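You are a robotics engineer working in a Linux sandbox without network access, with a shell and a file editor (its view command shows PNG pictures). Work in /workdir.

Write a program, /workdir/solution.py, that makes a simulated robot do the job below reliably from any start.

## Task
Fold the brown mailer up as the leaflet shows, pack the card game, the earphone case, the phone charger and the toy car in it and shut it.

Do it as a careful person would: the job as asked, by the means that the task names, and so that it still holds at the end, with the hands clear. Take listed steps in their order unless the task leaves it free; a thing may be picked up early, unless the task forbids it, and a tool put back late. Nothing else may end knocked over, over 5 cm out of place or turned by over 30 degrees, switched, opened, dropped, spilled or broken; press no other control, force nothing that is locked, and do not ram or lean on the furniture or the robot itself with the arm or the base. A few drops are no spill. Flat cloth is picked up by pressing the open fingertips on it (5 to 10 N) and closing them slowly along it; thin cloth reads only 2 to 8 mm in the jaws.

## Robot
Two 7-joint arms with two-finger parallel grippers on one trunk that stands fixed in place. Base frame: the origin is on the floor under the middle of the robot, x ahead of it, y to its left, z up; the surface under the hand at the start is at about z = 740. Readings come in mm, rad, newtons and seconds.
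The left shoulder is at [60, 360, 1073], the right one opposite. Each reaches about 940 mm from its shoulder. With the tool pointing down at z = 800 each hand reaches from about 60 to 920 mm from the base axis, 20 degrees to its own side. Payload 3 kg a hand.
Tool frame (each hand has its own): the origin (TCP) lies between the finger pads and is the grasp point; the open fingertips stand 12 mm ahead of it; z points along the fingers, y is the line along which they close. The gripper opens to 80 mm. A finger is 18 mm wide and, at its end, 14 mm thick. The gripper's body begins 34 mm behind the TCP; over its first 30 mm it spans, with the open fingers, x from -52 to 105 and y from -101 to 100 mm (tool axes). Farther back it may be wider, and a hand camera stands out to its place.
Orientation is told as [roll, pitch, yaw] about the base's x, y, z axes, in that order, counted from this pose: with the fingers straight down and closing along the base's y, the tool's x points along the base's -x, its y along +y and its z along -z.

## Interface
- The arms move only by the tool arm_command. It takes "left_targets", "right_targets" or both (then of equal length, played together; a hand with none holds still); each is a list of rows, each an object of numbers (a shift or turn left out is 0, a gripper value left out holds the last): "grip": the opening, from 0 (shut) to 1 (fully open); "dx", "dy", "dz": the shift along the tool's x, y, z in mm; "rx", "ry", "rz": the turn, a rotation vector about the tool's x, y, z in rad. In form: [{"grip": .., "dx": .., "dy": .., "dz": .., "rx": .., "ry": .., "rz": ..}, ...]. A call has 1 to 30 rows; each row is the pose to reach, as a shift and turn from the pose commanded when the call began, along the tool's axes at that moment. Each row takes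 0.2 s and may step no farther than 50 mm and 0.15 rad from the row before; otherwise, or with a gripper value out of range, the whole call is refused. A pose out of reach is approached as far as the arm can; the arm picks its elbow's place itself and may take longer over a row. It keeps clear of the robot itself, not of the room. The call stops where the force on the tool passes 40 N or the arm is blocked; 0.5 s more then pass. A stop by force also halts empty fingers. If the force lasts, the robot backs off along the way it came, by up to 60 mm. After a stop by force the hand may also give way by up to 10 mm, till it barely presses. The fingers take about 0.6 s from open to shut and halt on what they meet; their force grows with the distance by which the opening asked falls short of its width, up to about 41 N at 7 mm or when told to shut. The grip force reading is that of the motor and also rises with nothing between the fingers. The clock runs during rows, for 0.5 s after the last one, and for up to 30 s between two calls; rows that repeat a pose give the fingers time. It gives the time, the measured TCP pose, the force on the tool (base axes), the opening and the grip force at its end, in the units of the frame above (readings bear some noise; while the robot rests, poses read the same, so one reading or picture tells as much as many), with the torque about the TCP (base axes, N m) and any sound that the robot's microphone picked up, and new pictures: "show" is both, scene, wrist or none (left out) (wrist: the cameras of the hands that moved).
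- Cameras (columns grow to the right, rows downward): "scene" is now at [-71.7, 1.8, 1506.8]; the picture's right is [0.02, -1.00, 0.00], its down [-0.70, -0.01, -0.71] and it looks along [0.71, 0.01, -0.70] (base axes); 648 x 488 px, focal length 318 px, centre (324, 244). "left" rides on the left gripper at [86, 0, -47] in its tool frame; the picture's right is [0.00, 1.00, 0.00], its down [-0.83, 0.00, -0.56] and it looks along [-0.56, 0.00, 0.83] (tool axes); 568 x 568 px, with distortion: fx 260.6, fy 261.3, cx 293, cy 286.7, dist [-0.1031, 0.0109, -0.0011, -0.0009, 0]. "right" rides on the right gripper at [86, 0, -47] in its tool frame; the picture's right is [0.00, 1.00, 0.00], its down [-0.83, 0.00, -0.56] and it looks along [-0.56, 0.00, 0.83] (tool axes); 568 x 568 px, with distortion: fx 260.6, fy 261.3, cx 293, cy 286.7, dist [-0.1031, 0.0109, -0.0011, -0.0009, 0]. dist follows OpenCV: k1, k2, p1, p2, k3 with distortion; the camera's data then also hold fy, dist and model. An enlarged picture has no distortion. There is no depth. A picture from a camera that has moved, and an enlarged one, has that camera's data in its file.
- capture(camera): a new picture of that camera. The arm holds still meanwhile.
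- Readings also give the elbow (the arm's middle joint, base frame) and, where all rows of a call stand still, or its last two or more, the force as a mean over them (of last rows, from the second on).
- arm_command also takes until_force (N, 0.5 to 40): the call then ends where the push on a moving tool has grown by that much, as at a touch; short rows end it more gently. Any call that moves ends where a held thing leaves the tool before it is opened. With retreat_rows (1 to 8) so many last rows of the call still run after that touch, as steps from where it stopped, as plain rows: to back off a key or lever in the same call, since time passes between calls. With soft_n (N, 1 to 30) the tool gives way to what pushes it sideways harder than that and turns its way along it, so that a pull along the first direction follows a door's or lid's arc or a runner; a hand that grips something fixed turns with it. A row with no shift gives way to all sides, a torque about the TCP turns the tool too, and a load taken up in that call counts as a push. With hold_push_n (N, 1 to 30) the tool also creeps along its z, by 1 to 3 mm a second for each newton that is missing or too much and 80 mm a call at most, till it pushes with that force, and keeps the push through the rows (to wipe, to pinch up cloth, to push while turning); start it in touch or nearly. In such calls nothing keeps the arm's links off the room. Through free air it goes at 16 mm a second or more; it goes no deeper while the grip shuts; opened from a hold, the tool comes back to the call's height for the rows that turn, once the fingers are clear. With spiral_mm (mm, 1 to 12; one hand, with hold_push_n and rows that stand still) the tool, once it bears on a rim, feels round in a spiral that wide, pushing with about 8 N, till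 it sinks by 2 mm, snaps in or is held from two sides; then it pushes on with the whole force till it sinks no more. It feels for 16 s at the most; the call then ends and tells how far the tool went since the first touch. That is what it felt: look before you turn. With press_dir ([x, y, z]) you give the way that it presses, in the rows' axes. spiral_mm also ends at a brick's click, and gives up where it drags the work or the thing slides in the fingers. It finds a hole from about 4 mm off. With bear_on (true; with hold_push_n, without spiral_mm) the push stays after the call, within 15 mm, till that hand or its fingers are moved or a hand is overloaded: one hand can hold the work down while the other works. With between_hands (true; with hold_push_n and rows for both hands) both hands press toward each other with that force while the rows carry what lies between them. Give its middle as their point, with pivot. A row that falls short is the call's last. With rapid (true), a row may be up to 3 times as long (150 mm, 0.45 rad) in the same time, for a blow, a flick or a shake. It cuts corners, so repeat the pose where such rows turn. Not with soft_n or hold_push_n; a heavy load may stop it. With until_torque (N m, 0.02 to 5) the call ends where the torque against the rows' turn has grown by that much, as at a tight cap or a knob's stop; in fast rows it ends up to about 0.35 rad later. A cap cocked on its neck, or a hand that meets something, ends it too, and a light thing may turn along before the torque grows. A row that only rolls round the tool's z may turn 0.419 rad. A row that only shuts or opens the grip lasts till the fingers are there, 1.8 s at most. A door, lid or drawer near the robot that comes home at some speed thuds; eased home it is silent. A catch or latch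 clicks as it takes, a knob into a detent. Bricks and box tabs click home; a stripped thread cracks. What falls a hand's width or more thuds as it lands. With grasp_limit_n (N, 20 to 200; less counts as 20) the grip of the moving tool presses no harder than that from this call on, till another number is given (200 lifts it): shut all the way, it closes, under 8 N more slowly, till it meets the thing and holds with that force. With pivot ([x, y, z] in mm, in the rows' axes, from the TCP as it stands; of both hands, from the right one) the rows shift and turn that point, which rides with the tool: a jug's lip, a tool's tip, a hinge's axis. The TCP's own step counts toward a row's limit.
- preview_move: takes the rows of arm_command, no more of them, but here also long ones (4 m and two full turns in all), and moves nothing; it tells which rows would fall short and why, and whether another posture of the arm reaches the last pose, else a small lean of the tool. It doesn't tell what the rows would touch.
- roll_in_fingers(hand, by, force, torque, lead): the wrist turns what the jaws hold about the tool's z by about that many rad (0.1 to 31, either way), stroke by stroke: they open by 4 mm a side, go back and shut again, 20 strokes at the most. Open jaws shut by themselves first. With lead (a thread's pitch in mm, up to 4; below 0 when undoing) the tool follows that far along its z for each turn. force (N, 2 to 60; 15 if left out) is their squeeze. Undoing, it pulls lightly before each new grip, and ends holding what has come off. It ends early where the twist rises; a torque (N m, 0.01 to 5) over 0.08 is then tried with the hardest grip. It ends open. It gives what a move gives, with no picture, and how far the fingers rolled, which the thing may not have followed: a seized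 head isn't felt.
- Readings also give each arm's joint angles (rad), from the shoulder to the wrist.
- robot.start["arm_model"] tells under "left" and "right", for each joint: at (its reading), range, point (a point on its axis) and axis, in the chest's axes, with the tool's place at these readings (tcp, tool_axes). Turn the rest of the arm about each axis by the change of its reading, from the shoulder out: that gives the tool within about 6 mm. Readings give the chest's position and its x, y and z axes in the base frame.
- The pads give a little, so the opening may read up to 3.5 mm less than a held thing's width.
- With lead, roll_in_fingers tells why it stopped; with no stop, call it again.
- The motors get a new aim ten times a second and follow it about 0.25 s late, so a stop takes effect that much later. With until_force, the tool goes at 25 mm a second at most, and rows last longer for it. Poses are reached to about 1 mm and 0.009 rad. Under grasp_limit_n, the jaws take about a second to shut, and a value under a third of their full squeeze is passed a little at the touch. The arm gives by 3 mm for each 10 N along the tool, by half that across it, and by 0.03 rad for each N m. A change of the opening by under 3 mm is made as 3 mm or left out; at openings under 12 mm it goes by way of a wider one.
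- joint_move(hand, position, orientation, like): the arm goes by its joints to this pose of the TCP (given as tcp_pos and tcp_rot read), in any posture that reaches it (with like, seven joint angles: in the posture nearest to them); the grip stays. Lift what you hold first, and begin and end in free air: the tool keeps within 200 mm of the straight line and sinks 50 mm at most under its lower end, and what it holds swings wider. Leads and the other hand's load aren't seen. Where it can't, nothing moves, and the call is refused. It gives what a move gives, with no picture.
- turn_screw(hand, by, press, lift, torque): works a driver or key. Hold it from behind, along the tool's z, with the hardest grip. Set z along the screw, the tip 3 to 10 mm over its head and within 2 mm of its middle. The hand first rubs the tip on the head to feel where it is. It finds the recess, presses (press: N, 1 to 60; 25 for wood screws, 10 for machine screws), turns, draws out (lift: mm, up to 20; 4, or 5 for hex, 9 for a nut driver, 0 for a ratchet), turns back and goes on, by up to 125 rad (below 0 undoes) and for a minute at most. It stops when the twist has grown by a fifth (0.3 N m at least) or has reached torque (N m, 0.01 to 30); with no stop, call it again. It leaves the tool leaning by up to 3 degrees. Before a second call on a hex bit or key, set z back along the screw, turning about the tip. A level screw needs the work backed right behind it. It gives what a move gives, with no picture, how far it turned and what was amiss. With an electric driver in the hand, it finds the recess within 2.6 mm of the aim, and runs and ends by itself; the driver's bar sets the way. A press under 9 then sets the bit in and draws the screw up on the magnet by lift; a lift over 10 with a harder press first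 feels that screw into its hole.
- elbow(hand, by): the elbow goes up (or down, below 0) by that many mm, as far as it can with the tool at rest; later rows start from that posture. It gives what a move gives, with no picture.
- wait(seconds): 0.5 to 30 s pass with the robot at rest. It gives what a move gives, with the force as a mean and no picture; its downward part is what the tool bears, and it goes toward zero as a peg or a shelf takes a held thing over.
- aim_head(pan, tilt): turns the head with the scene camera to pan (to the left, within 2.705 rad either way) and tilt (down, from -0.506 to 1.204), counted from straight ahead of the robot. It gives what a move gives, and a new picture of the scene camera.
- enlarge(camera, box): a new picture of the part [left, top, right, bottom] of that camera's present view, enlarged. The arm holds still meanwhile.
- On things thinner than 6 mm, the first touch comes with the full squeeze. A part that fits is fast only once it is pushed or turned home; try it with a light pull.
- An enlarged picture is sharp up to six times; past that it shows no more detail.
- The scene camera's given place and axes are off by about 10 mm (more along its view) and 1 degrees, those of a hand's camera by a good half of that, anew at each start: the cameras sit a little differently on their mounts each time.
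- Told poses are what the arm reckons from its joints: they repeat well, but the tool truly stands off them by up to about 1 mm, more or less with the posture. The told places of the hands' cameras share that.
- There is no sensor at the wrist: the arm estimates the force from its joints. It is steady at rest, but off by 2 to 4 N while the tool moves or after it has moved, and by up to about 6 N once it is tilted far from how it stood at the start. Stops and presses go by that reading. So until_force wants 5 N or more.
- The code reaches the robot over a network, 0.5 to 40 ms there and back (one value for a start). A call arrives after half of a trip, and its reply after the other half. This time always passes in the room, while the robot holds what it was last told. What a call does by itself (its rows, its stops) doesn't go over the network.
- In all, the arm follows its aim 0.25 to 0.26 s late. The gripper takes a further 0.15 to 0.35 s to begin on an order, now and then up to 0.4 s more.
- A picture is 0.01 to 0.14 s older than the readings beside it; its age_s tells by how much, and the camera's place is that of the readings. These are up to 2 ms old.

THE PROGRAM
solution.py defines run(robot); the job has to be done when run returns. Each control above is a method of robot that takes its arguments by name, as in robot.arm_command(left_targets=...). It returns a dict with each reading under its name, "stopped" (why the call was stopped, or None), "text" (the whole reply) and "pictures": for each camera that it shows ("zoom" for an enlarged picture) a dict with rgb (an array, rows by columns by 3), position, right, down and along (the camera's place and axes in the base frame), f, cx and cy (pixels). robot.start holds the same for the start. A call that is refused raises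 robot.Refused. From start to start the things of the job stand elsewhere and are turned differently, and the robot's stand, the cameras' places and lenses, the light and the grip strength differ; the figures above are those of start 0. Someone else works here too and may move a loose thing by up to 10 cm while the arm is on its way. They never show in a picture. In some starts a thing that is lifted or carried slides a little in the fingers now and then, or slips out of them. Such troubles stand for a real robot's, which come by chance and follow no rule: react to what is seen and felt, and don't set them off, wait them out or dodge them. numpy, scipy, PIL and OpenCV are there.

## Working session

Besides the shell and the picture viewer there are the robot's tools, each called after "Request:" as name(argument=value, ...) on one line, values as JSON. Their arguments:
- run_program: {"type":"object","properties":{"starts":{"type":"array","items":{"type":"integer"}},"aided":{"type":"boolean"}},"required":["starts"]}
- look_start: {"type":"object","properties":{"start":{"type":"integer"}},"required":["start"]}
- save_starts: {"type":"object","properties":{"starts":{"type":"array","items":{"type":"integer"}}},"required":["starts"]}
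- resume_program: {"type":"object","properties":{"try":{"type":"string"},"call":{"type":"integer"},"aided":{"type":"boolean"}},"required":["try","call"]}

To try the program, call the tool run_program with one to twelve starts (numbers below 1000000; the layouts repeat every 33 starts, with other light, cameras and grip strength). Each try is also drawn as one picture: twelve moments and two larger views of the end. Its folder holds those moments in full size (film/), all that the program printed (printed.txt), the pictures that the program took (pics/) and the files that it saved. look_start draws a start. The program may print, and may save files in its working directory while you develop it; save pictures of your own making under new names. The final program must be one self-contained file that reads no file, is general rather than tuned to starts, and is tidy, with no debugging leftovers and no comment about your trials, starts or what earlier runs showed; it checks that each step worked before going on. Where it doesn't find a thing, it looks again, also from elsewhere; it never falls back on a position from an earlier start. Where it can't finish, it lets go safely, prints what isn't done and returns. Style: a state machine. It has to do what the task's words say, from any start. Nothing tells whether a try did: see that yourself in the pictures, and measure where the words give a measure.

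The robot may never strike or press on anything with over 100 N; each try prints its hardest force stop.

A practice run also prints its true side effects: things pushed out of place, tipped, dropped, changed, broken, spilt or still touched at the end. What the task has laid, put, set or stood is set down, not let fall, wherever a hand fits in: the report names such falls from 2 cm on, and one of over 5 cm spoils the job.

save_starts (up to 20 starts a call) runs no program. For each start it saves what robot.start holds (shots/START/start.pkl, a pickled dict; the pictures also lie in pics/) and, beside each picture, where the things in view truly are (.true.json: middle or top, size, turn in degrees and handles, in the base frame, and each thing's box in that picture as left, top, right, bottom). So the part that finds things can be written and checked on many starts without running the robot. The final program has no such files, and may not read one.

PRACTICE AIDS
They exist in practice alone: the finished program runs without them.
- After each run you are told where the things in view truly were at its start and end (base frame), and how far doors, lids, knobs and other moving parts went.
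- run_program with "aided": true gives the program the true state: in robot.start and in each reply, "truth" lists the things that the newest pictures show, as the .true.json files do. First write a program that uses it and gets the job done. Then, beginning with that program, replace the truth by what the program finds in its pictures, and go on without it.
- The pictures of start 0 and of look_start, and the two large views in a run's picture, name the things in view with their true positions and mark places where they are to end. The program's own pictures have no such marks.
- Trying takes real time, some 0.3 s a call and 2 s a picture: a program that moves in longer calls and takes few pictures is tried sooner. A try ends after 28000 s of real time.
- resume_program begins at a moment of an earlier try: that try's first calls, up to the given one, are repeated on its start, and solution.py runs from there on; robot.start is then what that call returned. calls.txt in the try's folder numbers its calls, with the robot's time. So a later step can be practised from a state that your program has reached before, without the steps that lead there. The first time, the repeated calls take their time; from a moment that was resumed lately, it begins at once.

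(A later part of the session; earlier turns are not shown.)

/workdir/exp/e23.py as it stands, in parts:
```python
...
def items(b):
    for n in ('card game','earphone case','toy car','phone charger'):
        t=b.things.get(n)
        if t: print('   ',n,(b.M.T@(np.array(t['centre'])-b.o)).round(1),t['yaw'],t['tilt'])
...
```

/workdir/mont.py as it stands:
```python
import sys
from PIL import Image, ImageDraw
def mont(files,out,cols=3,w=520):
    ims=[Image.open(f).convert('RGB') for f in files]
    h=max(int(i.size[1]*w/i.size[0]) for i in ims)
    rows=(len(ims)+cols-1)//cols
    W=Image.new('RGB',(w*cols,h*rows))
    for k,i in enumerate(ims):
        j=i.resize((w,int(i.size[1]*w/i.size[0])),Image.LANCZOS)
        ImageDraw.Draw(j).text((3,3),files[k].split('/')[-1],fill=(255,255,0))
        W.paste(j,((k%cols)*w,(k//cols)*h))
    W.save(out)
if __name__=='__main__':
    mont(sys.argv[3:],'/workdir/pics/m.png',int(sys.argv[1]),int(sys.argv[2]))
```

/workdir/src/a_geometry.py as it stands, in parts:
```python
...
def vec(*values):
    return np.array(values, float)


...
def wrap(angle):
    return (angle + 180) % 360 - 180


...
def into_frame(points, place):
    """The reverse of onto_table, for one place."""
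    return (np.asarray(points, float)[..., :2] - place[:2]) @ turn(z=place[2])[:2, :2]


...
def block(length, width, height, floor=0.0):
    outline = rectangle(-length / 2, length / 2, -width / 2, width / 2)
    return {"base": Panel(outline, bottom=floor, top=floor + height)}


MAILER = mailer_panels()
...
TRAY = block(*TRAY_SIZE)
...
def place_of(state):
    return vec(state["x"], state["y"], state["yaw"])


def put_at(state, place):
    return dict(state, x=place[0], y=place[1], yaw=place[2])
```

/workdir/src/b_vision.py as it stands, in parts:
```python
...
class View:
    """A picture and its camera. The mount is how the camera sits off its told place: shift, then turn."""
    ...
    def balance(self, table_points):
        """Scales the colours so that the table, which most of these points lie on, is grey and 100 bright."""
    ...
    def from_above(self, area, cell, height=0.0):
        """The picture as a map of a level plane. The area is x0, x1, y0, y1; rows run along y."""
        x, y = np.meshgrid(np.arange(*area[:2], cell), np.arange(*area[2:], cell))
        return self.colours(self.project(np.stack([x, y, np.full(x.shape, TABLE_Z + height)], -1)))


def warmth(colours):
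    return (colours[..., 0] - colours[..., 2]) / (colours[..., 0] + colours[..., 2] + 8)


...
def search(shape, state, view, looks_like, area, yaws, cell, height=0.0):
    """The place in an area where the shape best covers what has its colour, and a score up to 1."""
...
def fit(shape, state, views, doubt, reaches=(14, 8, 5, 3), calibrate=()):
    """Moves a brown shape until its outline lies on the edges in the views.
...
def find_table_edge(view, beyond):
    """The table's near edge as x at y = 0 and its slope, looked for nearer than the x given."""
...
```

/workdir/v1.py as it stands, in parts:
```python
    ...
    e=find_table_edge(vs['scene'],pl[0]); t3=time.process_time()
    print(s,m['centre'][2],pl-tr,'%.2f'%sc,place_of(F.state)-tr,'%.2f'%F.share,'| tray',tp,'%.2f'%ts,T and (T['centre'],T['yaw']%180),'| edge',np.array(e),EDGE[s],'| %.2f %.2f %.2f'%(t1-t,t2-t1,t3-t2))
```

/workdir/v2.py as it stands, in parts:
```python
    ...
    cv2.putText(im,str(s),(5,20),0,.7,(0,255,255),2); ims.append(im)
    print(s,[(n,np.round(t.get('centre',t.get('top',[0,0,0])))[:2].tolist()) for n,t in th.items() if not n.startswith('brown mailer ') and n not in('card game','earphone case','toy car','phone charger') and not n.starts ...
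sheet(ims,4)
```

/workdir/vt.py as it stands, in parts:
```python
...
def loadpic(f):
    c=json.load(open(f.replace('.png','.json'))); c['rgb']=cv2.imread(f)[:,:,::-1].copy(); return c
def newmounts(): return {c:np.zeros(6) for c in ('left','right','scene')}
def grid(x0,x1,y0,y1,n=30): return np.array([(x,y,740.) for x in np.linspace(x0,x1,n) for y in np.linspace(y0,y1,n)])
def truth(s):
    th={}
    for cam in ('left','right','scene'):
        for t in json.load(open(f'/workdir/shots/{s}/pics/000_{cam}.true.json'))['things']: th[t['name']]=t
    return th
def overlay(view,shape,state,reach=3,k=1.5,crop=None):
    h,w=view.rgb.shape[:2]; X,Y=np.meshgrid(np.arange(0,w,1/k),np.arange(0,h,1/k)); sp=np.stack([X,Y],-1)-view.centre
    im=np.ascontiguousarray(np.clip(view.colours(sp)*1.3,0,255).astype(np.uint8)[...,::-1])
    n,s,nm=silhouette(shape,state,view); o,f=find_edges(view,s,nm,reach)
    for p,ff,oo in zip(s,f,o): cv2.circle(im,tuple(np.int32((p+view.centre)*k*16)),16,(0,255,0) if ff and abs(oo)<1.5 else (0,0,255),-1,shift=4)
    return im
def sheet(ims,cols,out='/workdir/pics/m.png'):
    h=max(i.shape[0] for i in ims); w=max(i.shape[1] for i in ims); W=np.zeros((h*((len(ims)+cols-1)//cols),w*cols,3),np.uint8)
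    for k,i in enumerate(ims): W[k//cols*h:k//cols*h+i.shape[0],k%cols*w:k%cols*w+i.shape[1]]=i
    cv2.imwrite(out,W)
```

View /workdir/pics/m.png

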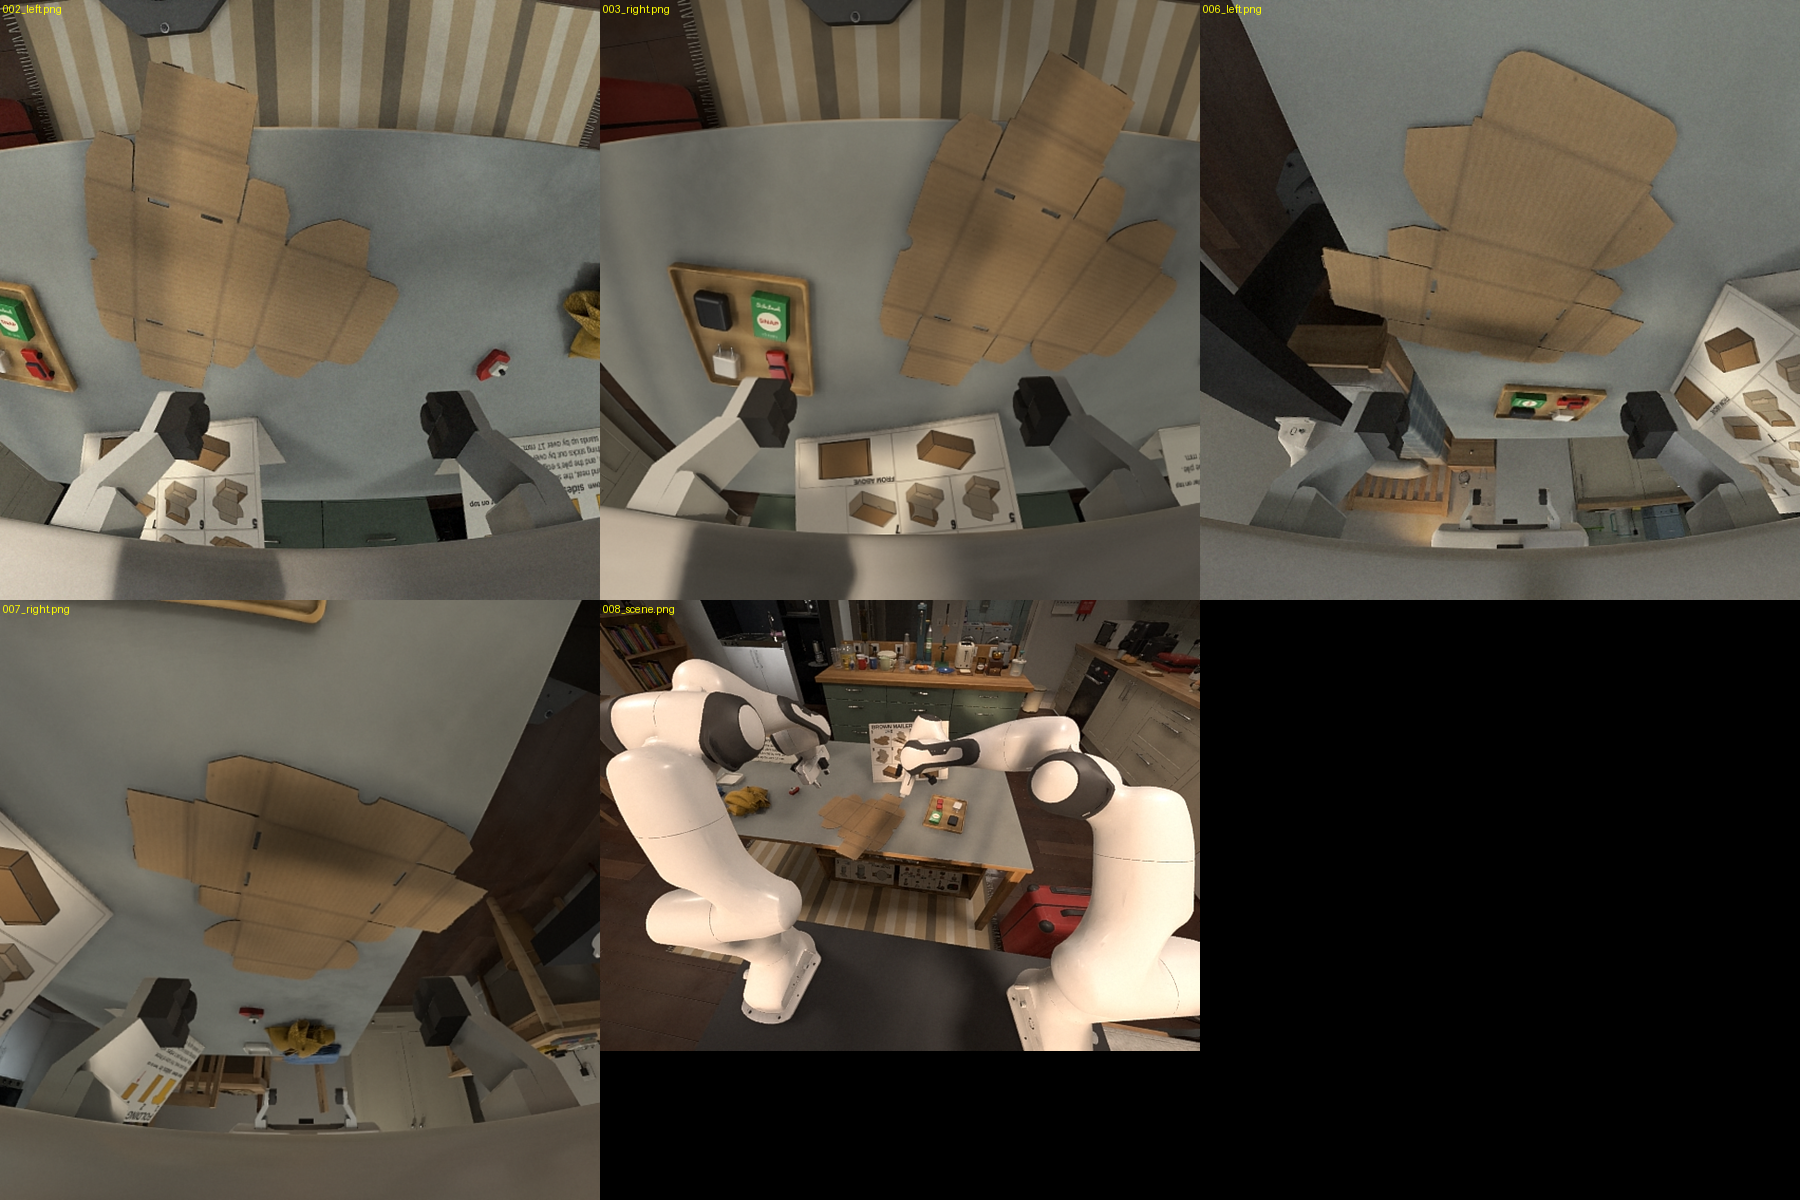

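```bash
cd /workdir && cat > v3.py <<'E'
from vt import *
ims=[]
for s in (0,7,9,11,16,18):
    d=f'runs/037_start{s}/pics/'; th=truth(s); M=newmounts(); m=th['brown mailer']; tr=vec(*m['centre'][:2],m['yaw'])
    g=grid(560,900,-250,600); L=lambda n:View(n[4:],loadpic(d+n+'.png'),M).balance(g)
    sc=L('008_scene'); vs=[L(n) for n in ('002_left','003_right','006_left','007_right')]; t=time.process_time()
    pl,_=search(MAILER,{},sc,is_brown,(400,900,-200,600),range(0,360,6),5)
    co=[search(MAILER,{},v,is_brown,(pl[0]-90,pl[0]+90,pl[1]-90,pl[1]+90),np.arange(-12,13,2)+pl[2],4) for v in vs]
    print(s,[(np.round(p-tr).tolist(),round(q,2)) for p,q in co])
    pl=np.median([p for p,q in co],0)
    F=fit(MAILER,put_at({},pl),vs,dict(x=20,y=20,yaw=5),(16,10,6,4,3,3),('left','right')); t1=time.process_time()
    print('   ',place_of(F.state)-tr,'%.2f'%F.share,np.array(list(F.spread.values())),M['left'],M['right'],'%.2f'%(t1-t))
    print('    single',*[place_of(fit(MAILER,F.state,[v],dict(x=20,y=20,yaw=5),(4,3)).state)-tr for v in vs])
    print('    edge',*[np.array(find_table_edge(v,pl[0]+20))*(1,57) for v in vs[:2]])
    if s in(9,16): ims+=[overlay(v,MAILER,F.state,k=1) for v in vs]
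sheet(ims,4)
E
python v3.py
```

```text
0 [([2.0, -3.0, 0.0], 0.75), ([-10.0, -3.0, 0.0], 0.85), ([2.0, 1.0, 0.0], 0.75), ([6.0, -11.0, 0.0], 0.71)]
    [0.71 0.31 0.46] 0.80 [0.39 0.53 0.28] [-2.02  0.44 13.02  0.1   0.08 -0.33] [ 0.85  6.28  7.53 -0.06  0.27 -0.21] 0.55
    single [0.49 0.28 0.51] [0.68 0.47 0.45] [0.65 0.19 0.43] [0.91 0.31 0.44]
    edge [528.   0.] [528.   0.]
7 [([-3.0, 1.0, 0.0], 0.83), ([-3.0, -7.0, 0.0], 0.84), ([1.0, 1.0, 0.0], 0.8), ([5.0, -7.0, 0.0], 0.74)]
    [ 0.22  0.08 -0.02] 0.86 [0.54 0.67 0.35] [ 1.53  0.9  -1.77 -0.27  0.05 -0.63] [-1.36 -0.75 -8.66 -0.1   0.07 -0.21] 0.55
    single [ 0.08  0.2  -0.03] [ 0.64 -0.02  0.16] [-0.07  0.04 -0.11] [ 0.29 -0.06 -0.03]
    edge [528.   0.] [530.   0.]
9 [([-3.0, 2.0, 1.0], 0.85), ([-11.0, -6.0, 1.0], 0.83), ([-3.0, 6.0, -1.0], 0.83), ([1.0, -10.0, -1.0], 0.73)]
    [ 0.96 -0.42  0.24] 0.84 [0.49 0.54 0.3 ] [-1.5  -0.08 -2.01 -0.27  0.2  -0.22] [ 1.52  6.03  3.07 -0.54  0.19  0.27] 0.55
    single [ 0.83 -0.44  0.28] [ 0.86 -0.31  0.26] [ 1.21 -0.56  0.27] [ 1.19 -0.33  0.11]
    edge [482.   0.] [478.   0.]
11 [([-1.0, 6.0, 1.0], 0.85), ([7.0, -2.0, 1.0], 0.89), ([7.0, 2.0, 1.0], 0.84), ([11.0, 6.0, 1.0], 0.85)]
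    [1.07 0.97 0.13] 0.87 [0.52 0.66 0.3 ] [-4.44 -0.68 -2.46 -0.34 -0.19  0.17] [ 4.81 -3.93  1.03 -0.02 -0.04  0.37] 0.58
    single [1.04 0.98 0.09] [0.95 0.95 0.09] [1.28 0.93 0.19] [1.07 0.99 0.16]
    edge [430.   0.] [428.     0.51]
16 [([11.0, 12.0, -1.0], 0.85), ([-5.0, 0.0, -1.0], 0.88), ([7.0, -8.0, 1.0], 0.87), ([7.0, -12.0, -1.0], 0.87)]
    [ 0.54  0.33 -0.69] 0.93 [0.46 0.44 0.26] [ -2.38  -6.78 -12.92  -0.47  -0.48   0.24] [ 0.98  2.53  4.65 -0.85 -0.12  0.04] 0.56
    single [ 0.58  0.35 -0.72] [ 0.49  0.32 -0.68] [ 0.6   0.23 -0.65] [ 0.59  0.5  -0.72]
    edge [428.   0.] [426.     0.34]
18 [([7.0, -6.0, 0.0], 0.95), ([-1.0, -6.0, 0.0], 0.91), ([-1.0, -6.0, 0.0], 0.94), ([7.0, -2.0, 0.0], 0.96)]
    [ 0.12 -0.38  0.15] 0.91 [0.43 0.7  0.28] [ 2.99 -0.98  2.85  0.39 -0.01  0.14] [ 3.52  1.3   5.33 -0.1   0.3   0.08] 0.57
    single [ 0.11 -0.6   0.17] [-0.05 -0.26  0.15] [ 0.26 -0.47  0.2 ] [0.13 0.05 0.06]
    edge [426.   0.] [430.   0.]
```

View /workdir/pics/m.png

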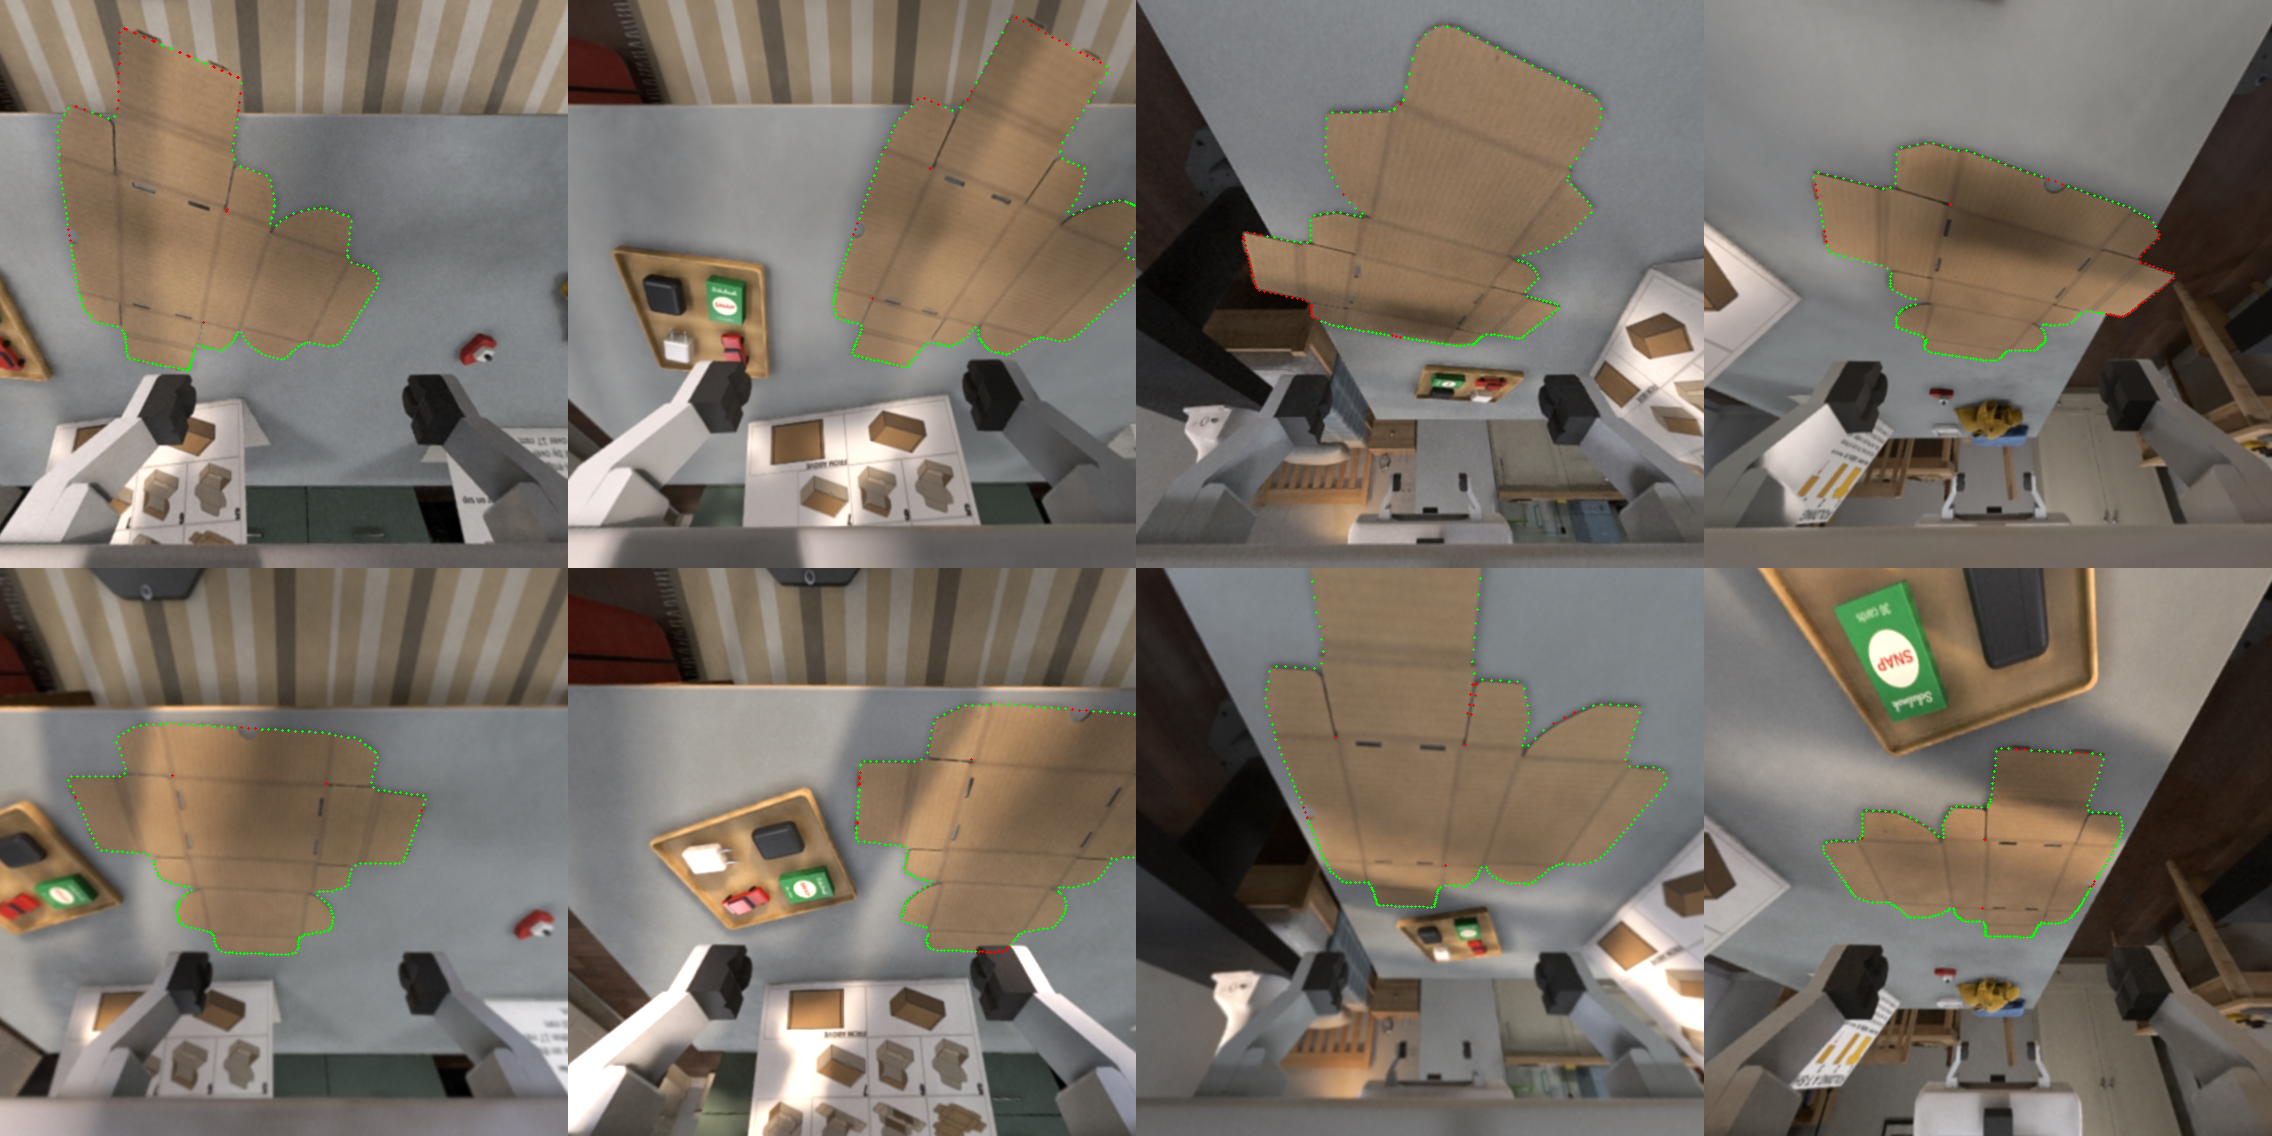

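```bash
cd /workdir; python mont.py 3 568 runs/037_start{0,7,9,11,16,18}/pics/010_right.png; python - <<'E'
from vt import *
for s in (0,5,11,19): print([(n,t['size']) for n,t in truth(s).items() if n in('card game','earphone case','toy car','phone charger','lost property tray')])
E
```

```text
[('card game', [45.0, 68.0, 17.0]), ('earphone case', [58.0, 44.0, 20.0]), ('phone charger', [64.0, 36.0, 20.0]), ('toy car', [70.0, 30.0, 19.0]), ('lost property tray', [180.0, 225.0, 16.0])]
[('card game', [45.0, 68.0, 17.0]), ('earphone case', [58.0, 44.0, 20.0]), ('phone charger', [64.0, 36.0, 20.0]), ('toy car', [70.0, 30.0, 19.0]), ('lost property tray', [180.0, 225.0, 16.0])]
[('card game', [45.0, 68.0, 17.0]), ('earphone case', [58.0, 44.0, 20.0]), ('phone charger', [64.0, 36.0, 20.0]), ('toy car', [70.0, 30.0, 19.0])]
[('card game', [45.0, 68.0, 17.0]), ('earphone case', [58.0, 44.0, 20.0]), ('phone charger', [64.0, 36.0, 20.0]), ('toy car', [70.0, 30.0, 19.0]), ('lost property tray', [180.0, 225.0, 16.0])]
```

View /workdir/pics/m.png

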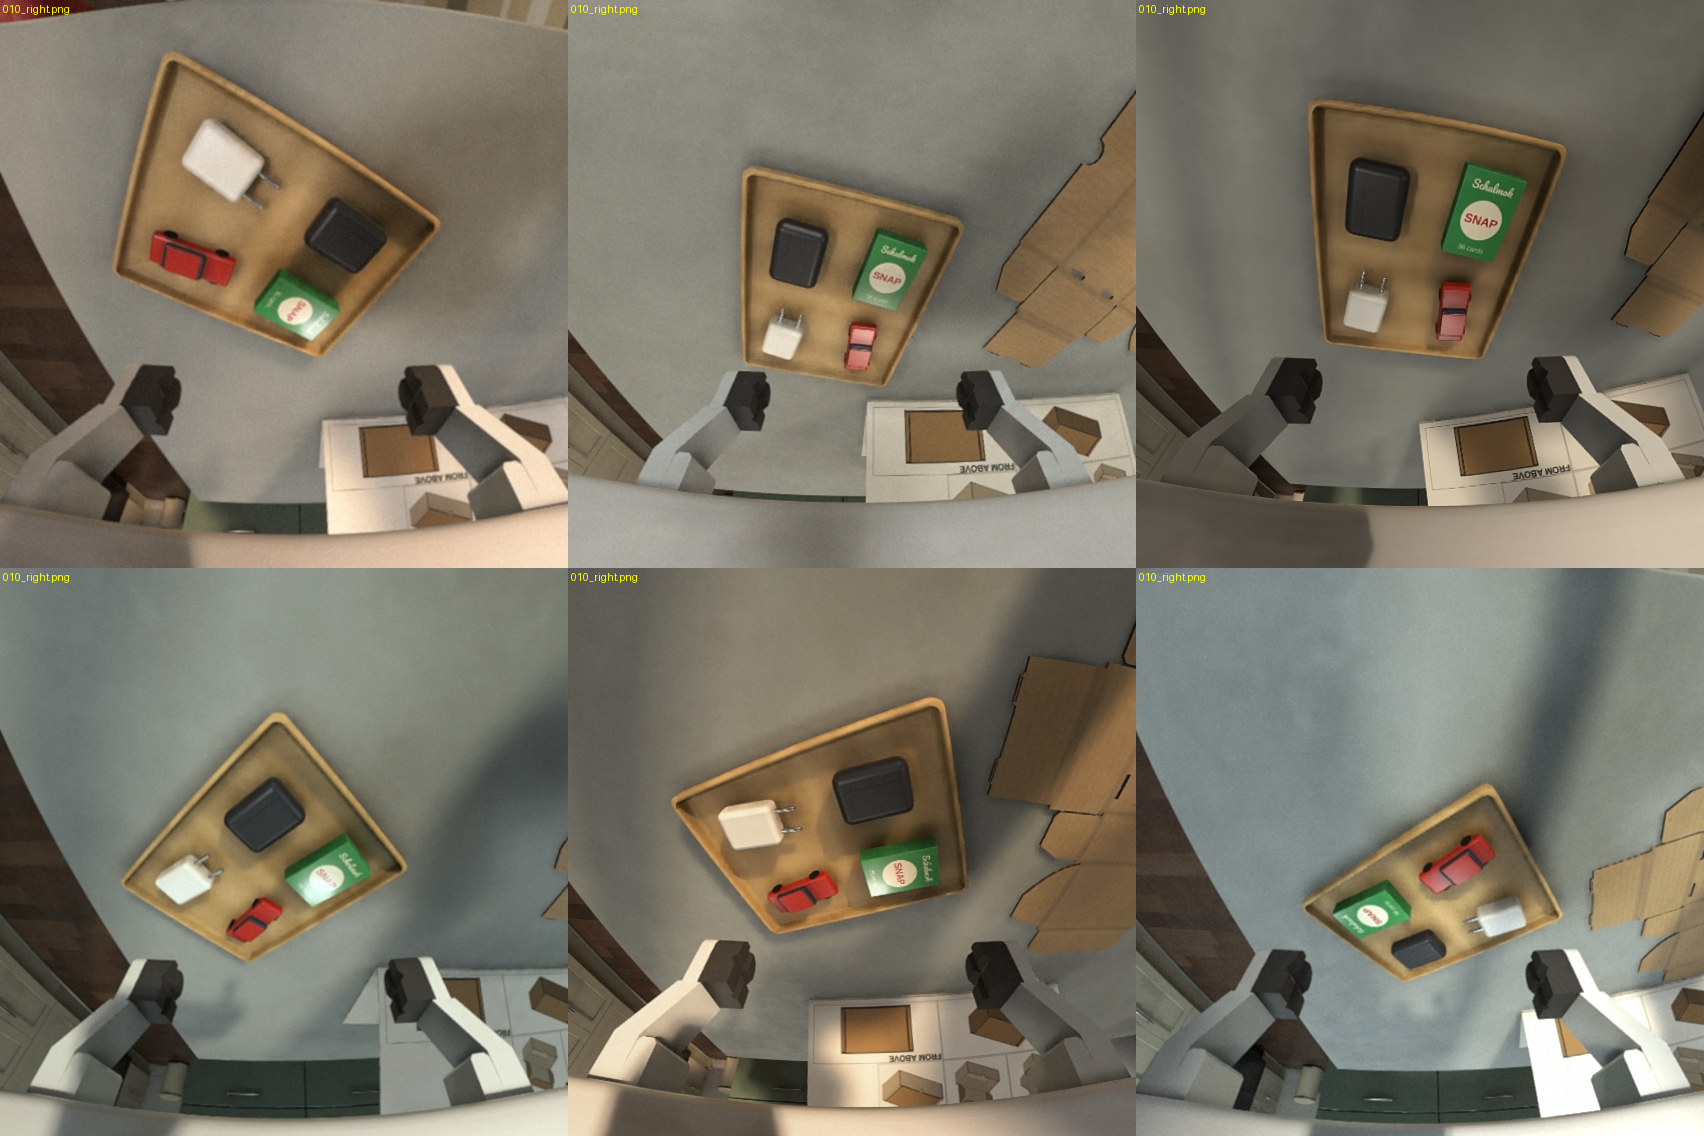

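```bash
cd /workdir && cat > v4.py <<'E'
from vt import *
def is_green(c):
    r,g,b=np.moveaxis(c,-1,0); return (g>1.15*r)&(g>1.04*b)
def is_red(c):
    r,g,b=np.moveaxis(c,-1,0); return (r>1.25*g)&(g-b<0.3*(r-b))&(r>50)
def is_black(c): return (c.max(-1)<72)&(warmth(c)<0.14)&(c.max(-1)>0)&~is_green(c)
def is_white(c): return (c.min(-1)>100)&(np.abs(warmth(c))<0.17)
IT={'card game':(68,45,17,is_green,90),'earphone case':(58,44,20,is_black,0),'toy car':(70,30,15,is_red,0),'phone charger':(46,36,20,is_white,0)}
ims=[]
for s in (0,7,9,11,16,18):
    d=f'runs/037_start{s}/pics/'; th=truth(s); M=newmounts(); m=th['brown mailer']; tr=vec(*m['centre'][:2],m['yaw'])
    g=grid(560,900,-250,600); L=lambda n:View(n[4:],loadpic(d+n+'.png'),M).balance(g)
    vs=[L(n) for n in ('002_left','003_right','006_left','007_right')]
    fit(MAILER,put_at({},tr),vs,dict(x=20,y=20,yaw=5),(16,10,6,4,3,3),('left','right'))
    print(s,'gains',*[(L(n).rgb.mean((0,1))/loadpic(d+n+'.png')['rgb'].mean((0,1))) for n in ('003_right','007_right','010_right')])
    v=L('010_right'); c=np.mean([th[n]['centre'][:2] for n in IT],0); area=(c[0]-150,c[0]+150,c[1]-150,c[1]+150)
    tp,ts=search(TRAY,{},v,is_brown,area,range(0,180,3),3,12); print('   tray',tp[:2]-c,ts)
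    for n,(l,w,h,col,dy) in IT.items():
        t=time.process_time(); sh=block(l,w,h,5); p,q=search(sh,{},v,col,area,range(0,180,10),3,5+h)
        p2,q2=search(sh,{},v,col,(p[0]-6,p[0]+6,p[1]-6,p[1]+6),p[2]+np.arange(-12,13,2),.8,5+h)
        T=th[n]; pl=vec(*T['centre'][:2],T['yaw']+dy)
        print('   ',n,'%.2f %.2f'%(q,q2),into_frame(p2,pl),'%.0f'%(wrap(2*(p2[2]-pl[2]))/2),'%.2f'%(time.process_time()-t))
    a=v.from_above(area,1,20); mk=is_green(a)[...,None]*vec(0,255,0)+is_red(a)[...,None]*vec(0,0,255)+is_black(a)[...,None]*vec(255,0,0)+is_white(a)[...,None]*vec(200,200,200)
    ims.append(np.vstack([np.clip(a*1.2,0,255)[...,::-1],mk.clip(0,255)]).astype(np.uint8))
sheet(ims,6)
E
python v4.py
```

```text
0 gains [0.75 0.78 0.86] [0.82 0.84 0.9 ] [0.77 0.8  0.88]
   tray [-3.  0.] 0.7011728286743164
    card game 0.61 0.61 [-0.27  0.66] 0 0.04
    earphone case 0.67 0.73 [-4.41  1.55] -7 0.03
    toy car 0.76 0.79 [ 0.7  -0.25] 5 0.03
    phone charger 0.70 0.66 [121.51 -70.04] -1 0.03
7 gains [0.77 0.78 0.86] [0.75 0.77 0.86] [0.73 0.74 0.82]
   tray [3. 0.] 0.7511736750602722
    card game 0.59 0.64 [0.07 1.19] 1 0.03
    earphone case 0.69 0.57 [-218.13   24.28] 0 0.05
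    toy car 0.77 0.79 [2.04 0.19] 2 0.03
    phone charger 0.74 0.76 [-9.91  0.73] 0 0.03
9 gains [0.96 0.97 1.08] [0.94 0.96 1.06] [1.   1.02 1.13]
   tray [0. 0.] 0.7530314922332764
    card game 0.64 0.72 [0.35 0.45] 0 0.02
    earphone case 0.67 0.76 [2.95 1.66] 1 0.02
    toy car 0.76 0.79 [2.82 0.7 ] 1 0.03
    phone charger 0.76 0.76 [-10.56   0.12] 1 0.02
11 gains [0.92 0.84 0.87] [0.96 0.87 0.9 ] [1.   0.93 0.97]
   tray [0. 0.] 0.7130571603775024
    card game 0.53 0.56 [ 1.13 -0.66] -1 0.03
    earphone case 0.60 0.70 [-2.11  0.06] 12 0.03
    toy car 0.80 0.77 [-0.3  -0.94] 4 0.03
    phone charger 0.78 0.84 [-8.04 -0.22] 4 0.03
16 gains [0.93 0.96 1.08] [1.03 1.05 1.16] [0.94 0.98 1.11]
   tray [-3.  0.] 0.7010436058044434
    card game 0.62 0.65 [0.42 1.9 ] -2 0.03
    earphone case 0.63 0.74 [0.75 2.23] -17 0.03
    toy car 0.80 0.79 [-1.05 -0.23] 5 0.03
    phone charger 0.76 0.82 [-8.33  2.69] 9 0.02
18 gains [0.66 0.63 0.66] [0.72 0.68 0.72] [0.74 0.71 0.75]
   tray [-3.  0.] 0.6772034764289856
    card game 0.69 0.77 [ 0.63 -1.  ] 0 0.03
    earphone case 0.67 0.67 [0.72 1.49] -29 0.03
    toy car 0.70 0.80 [-0.27  0.83] 1 0.03
    phone charger 0.57 0.64 [-6.24  1.64] 15 0.03
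```

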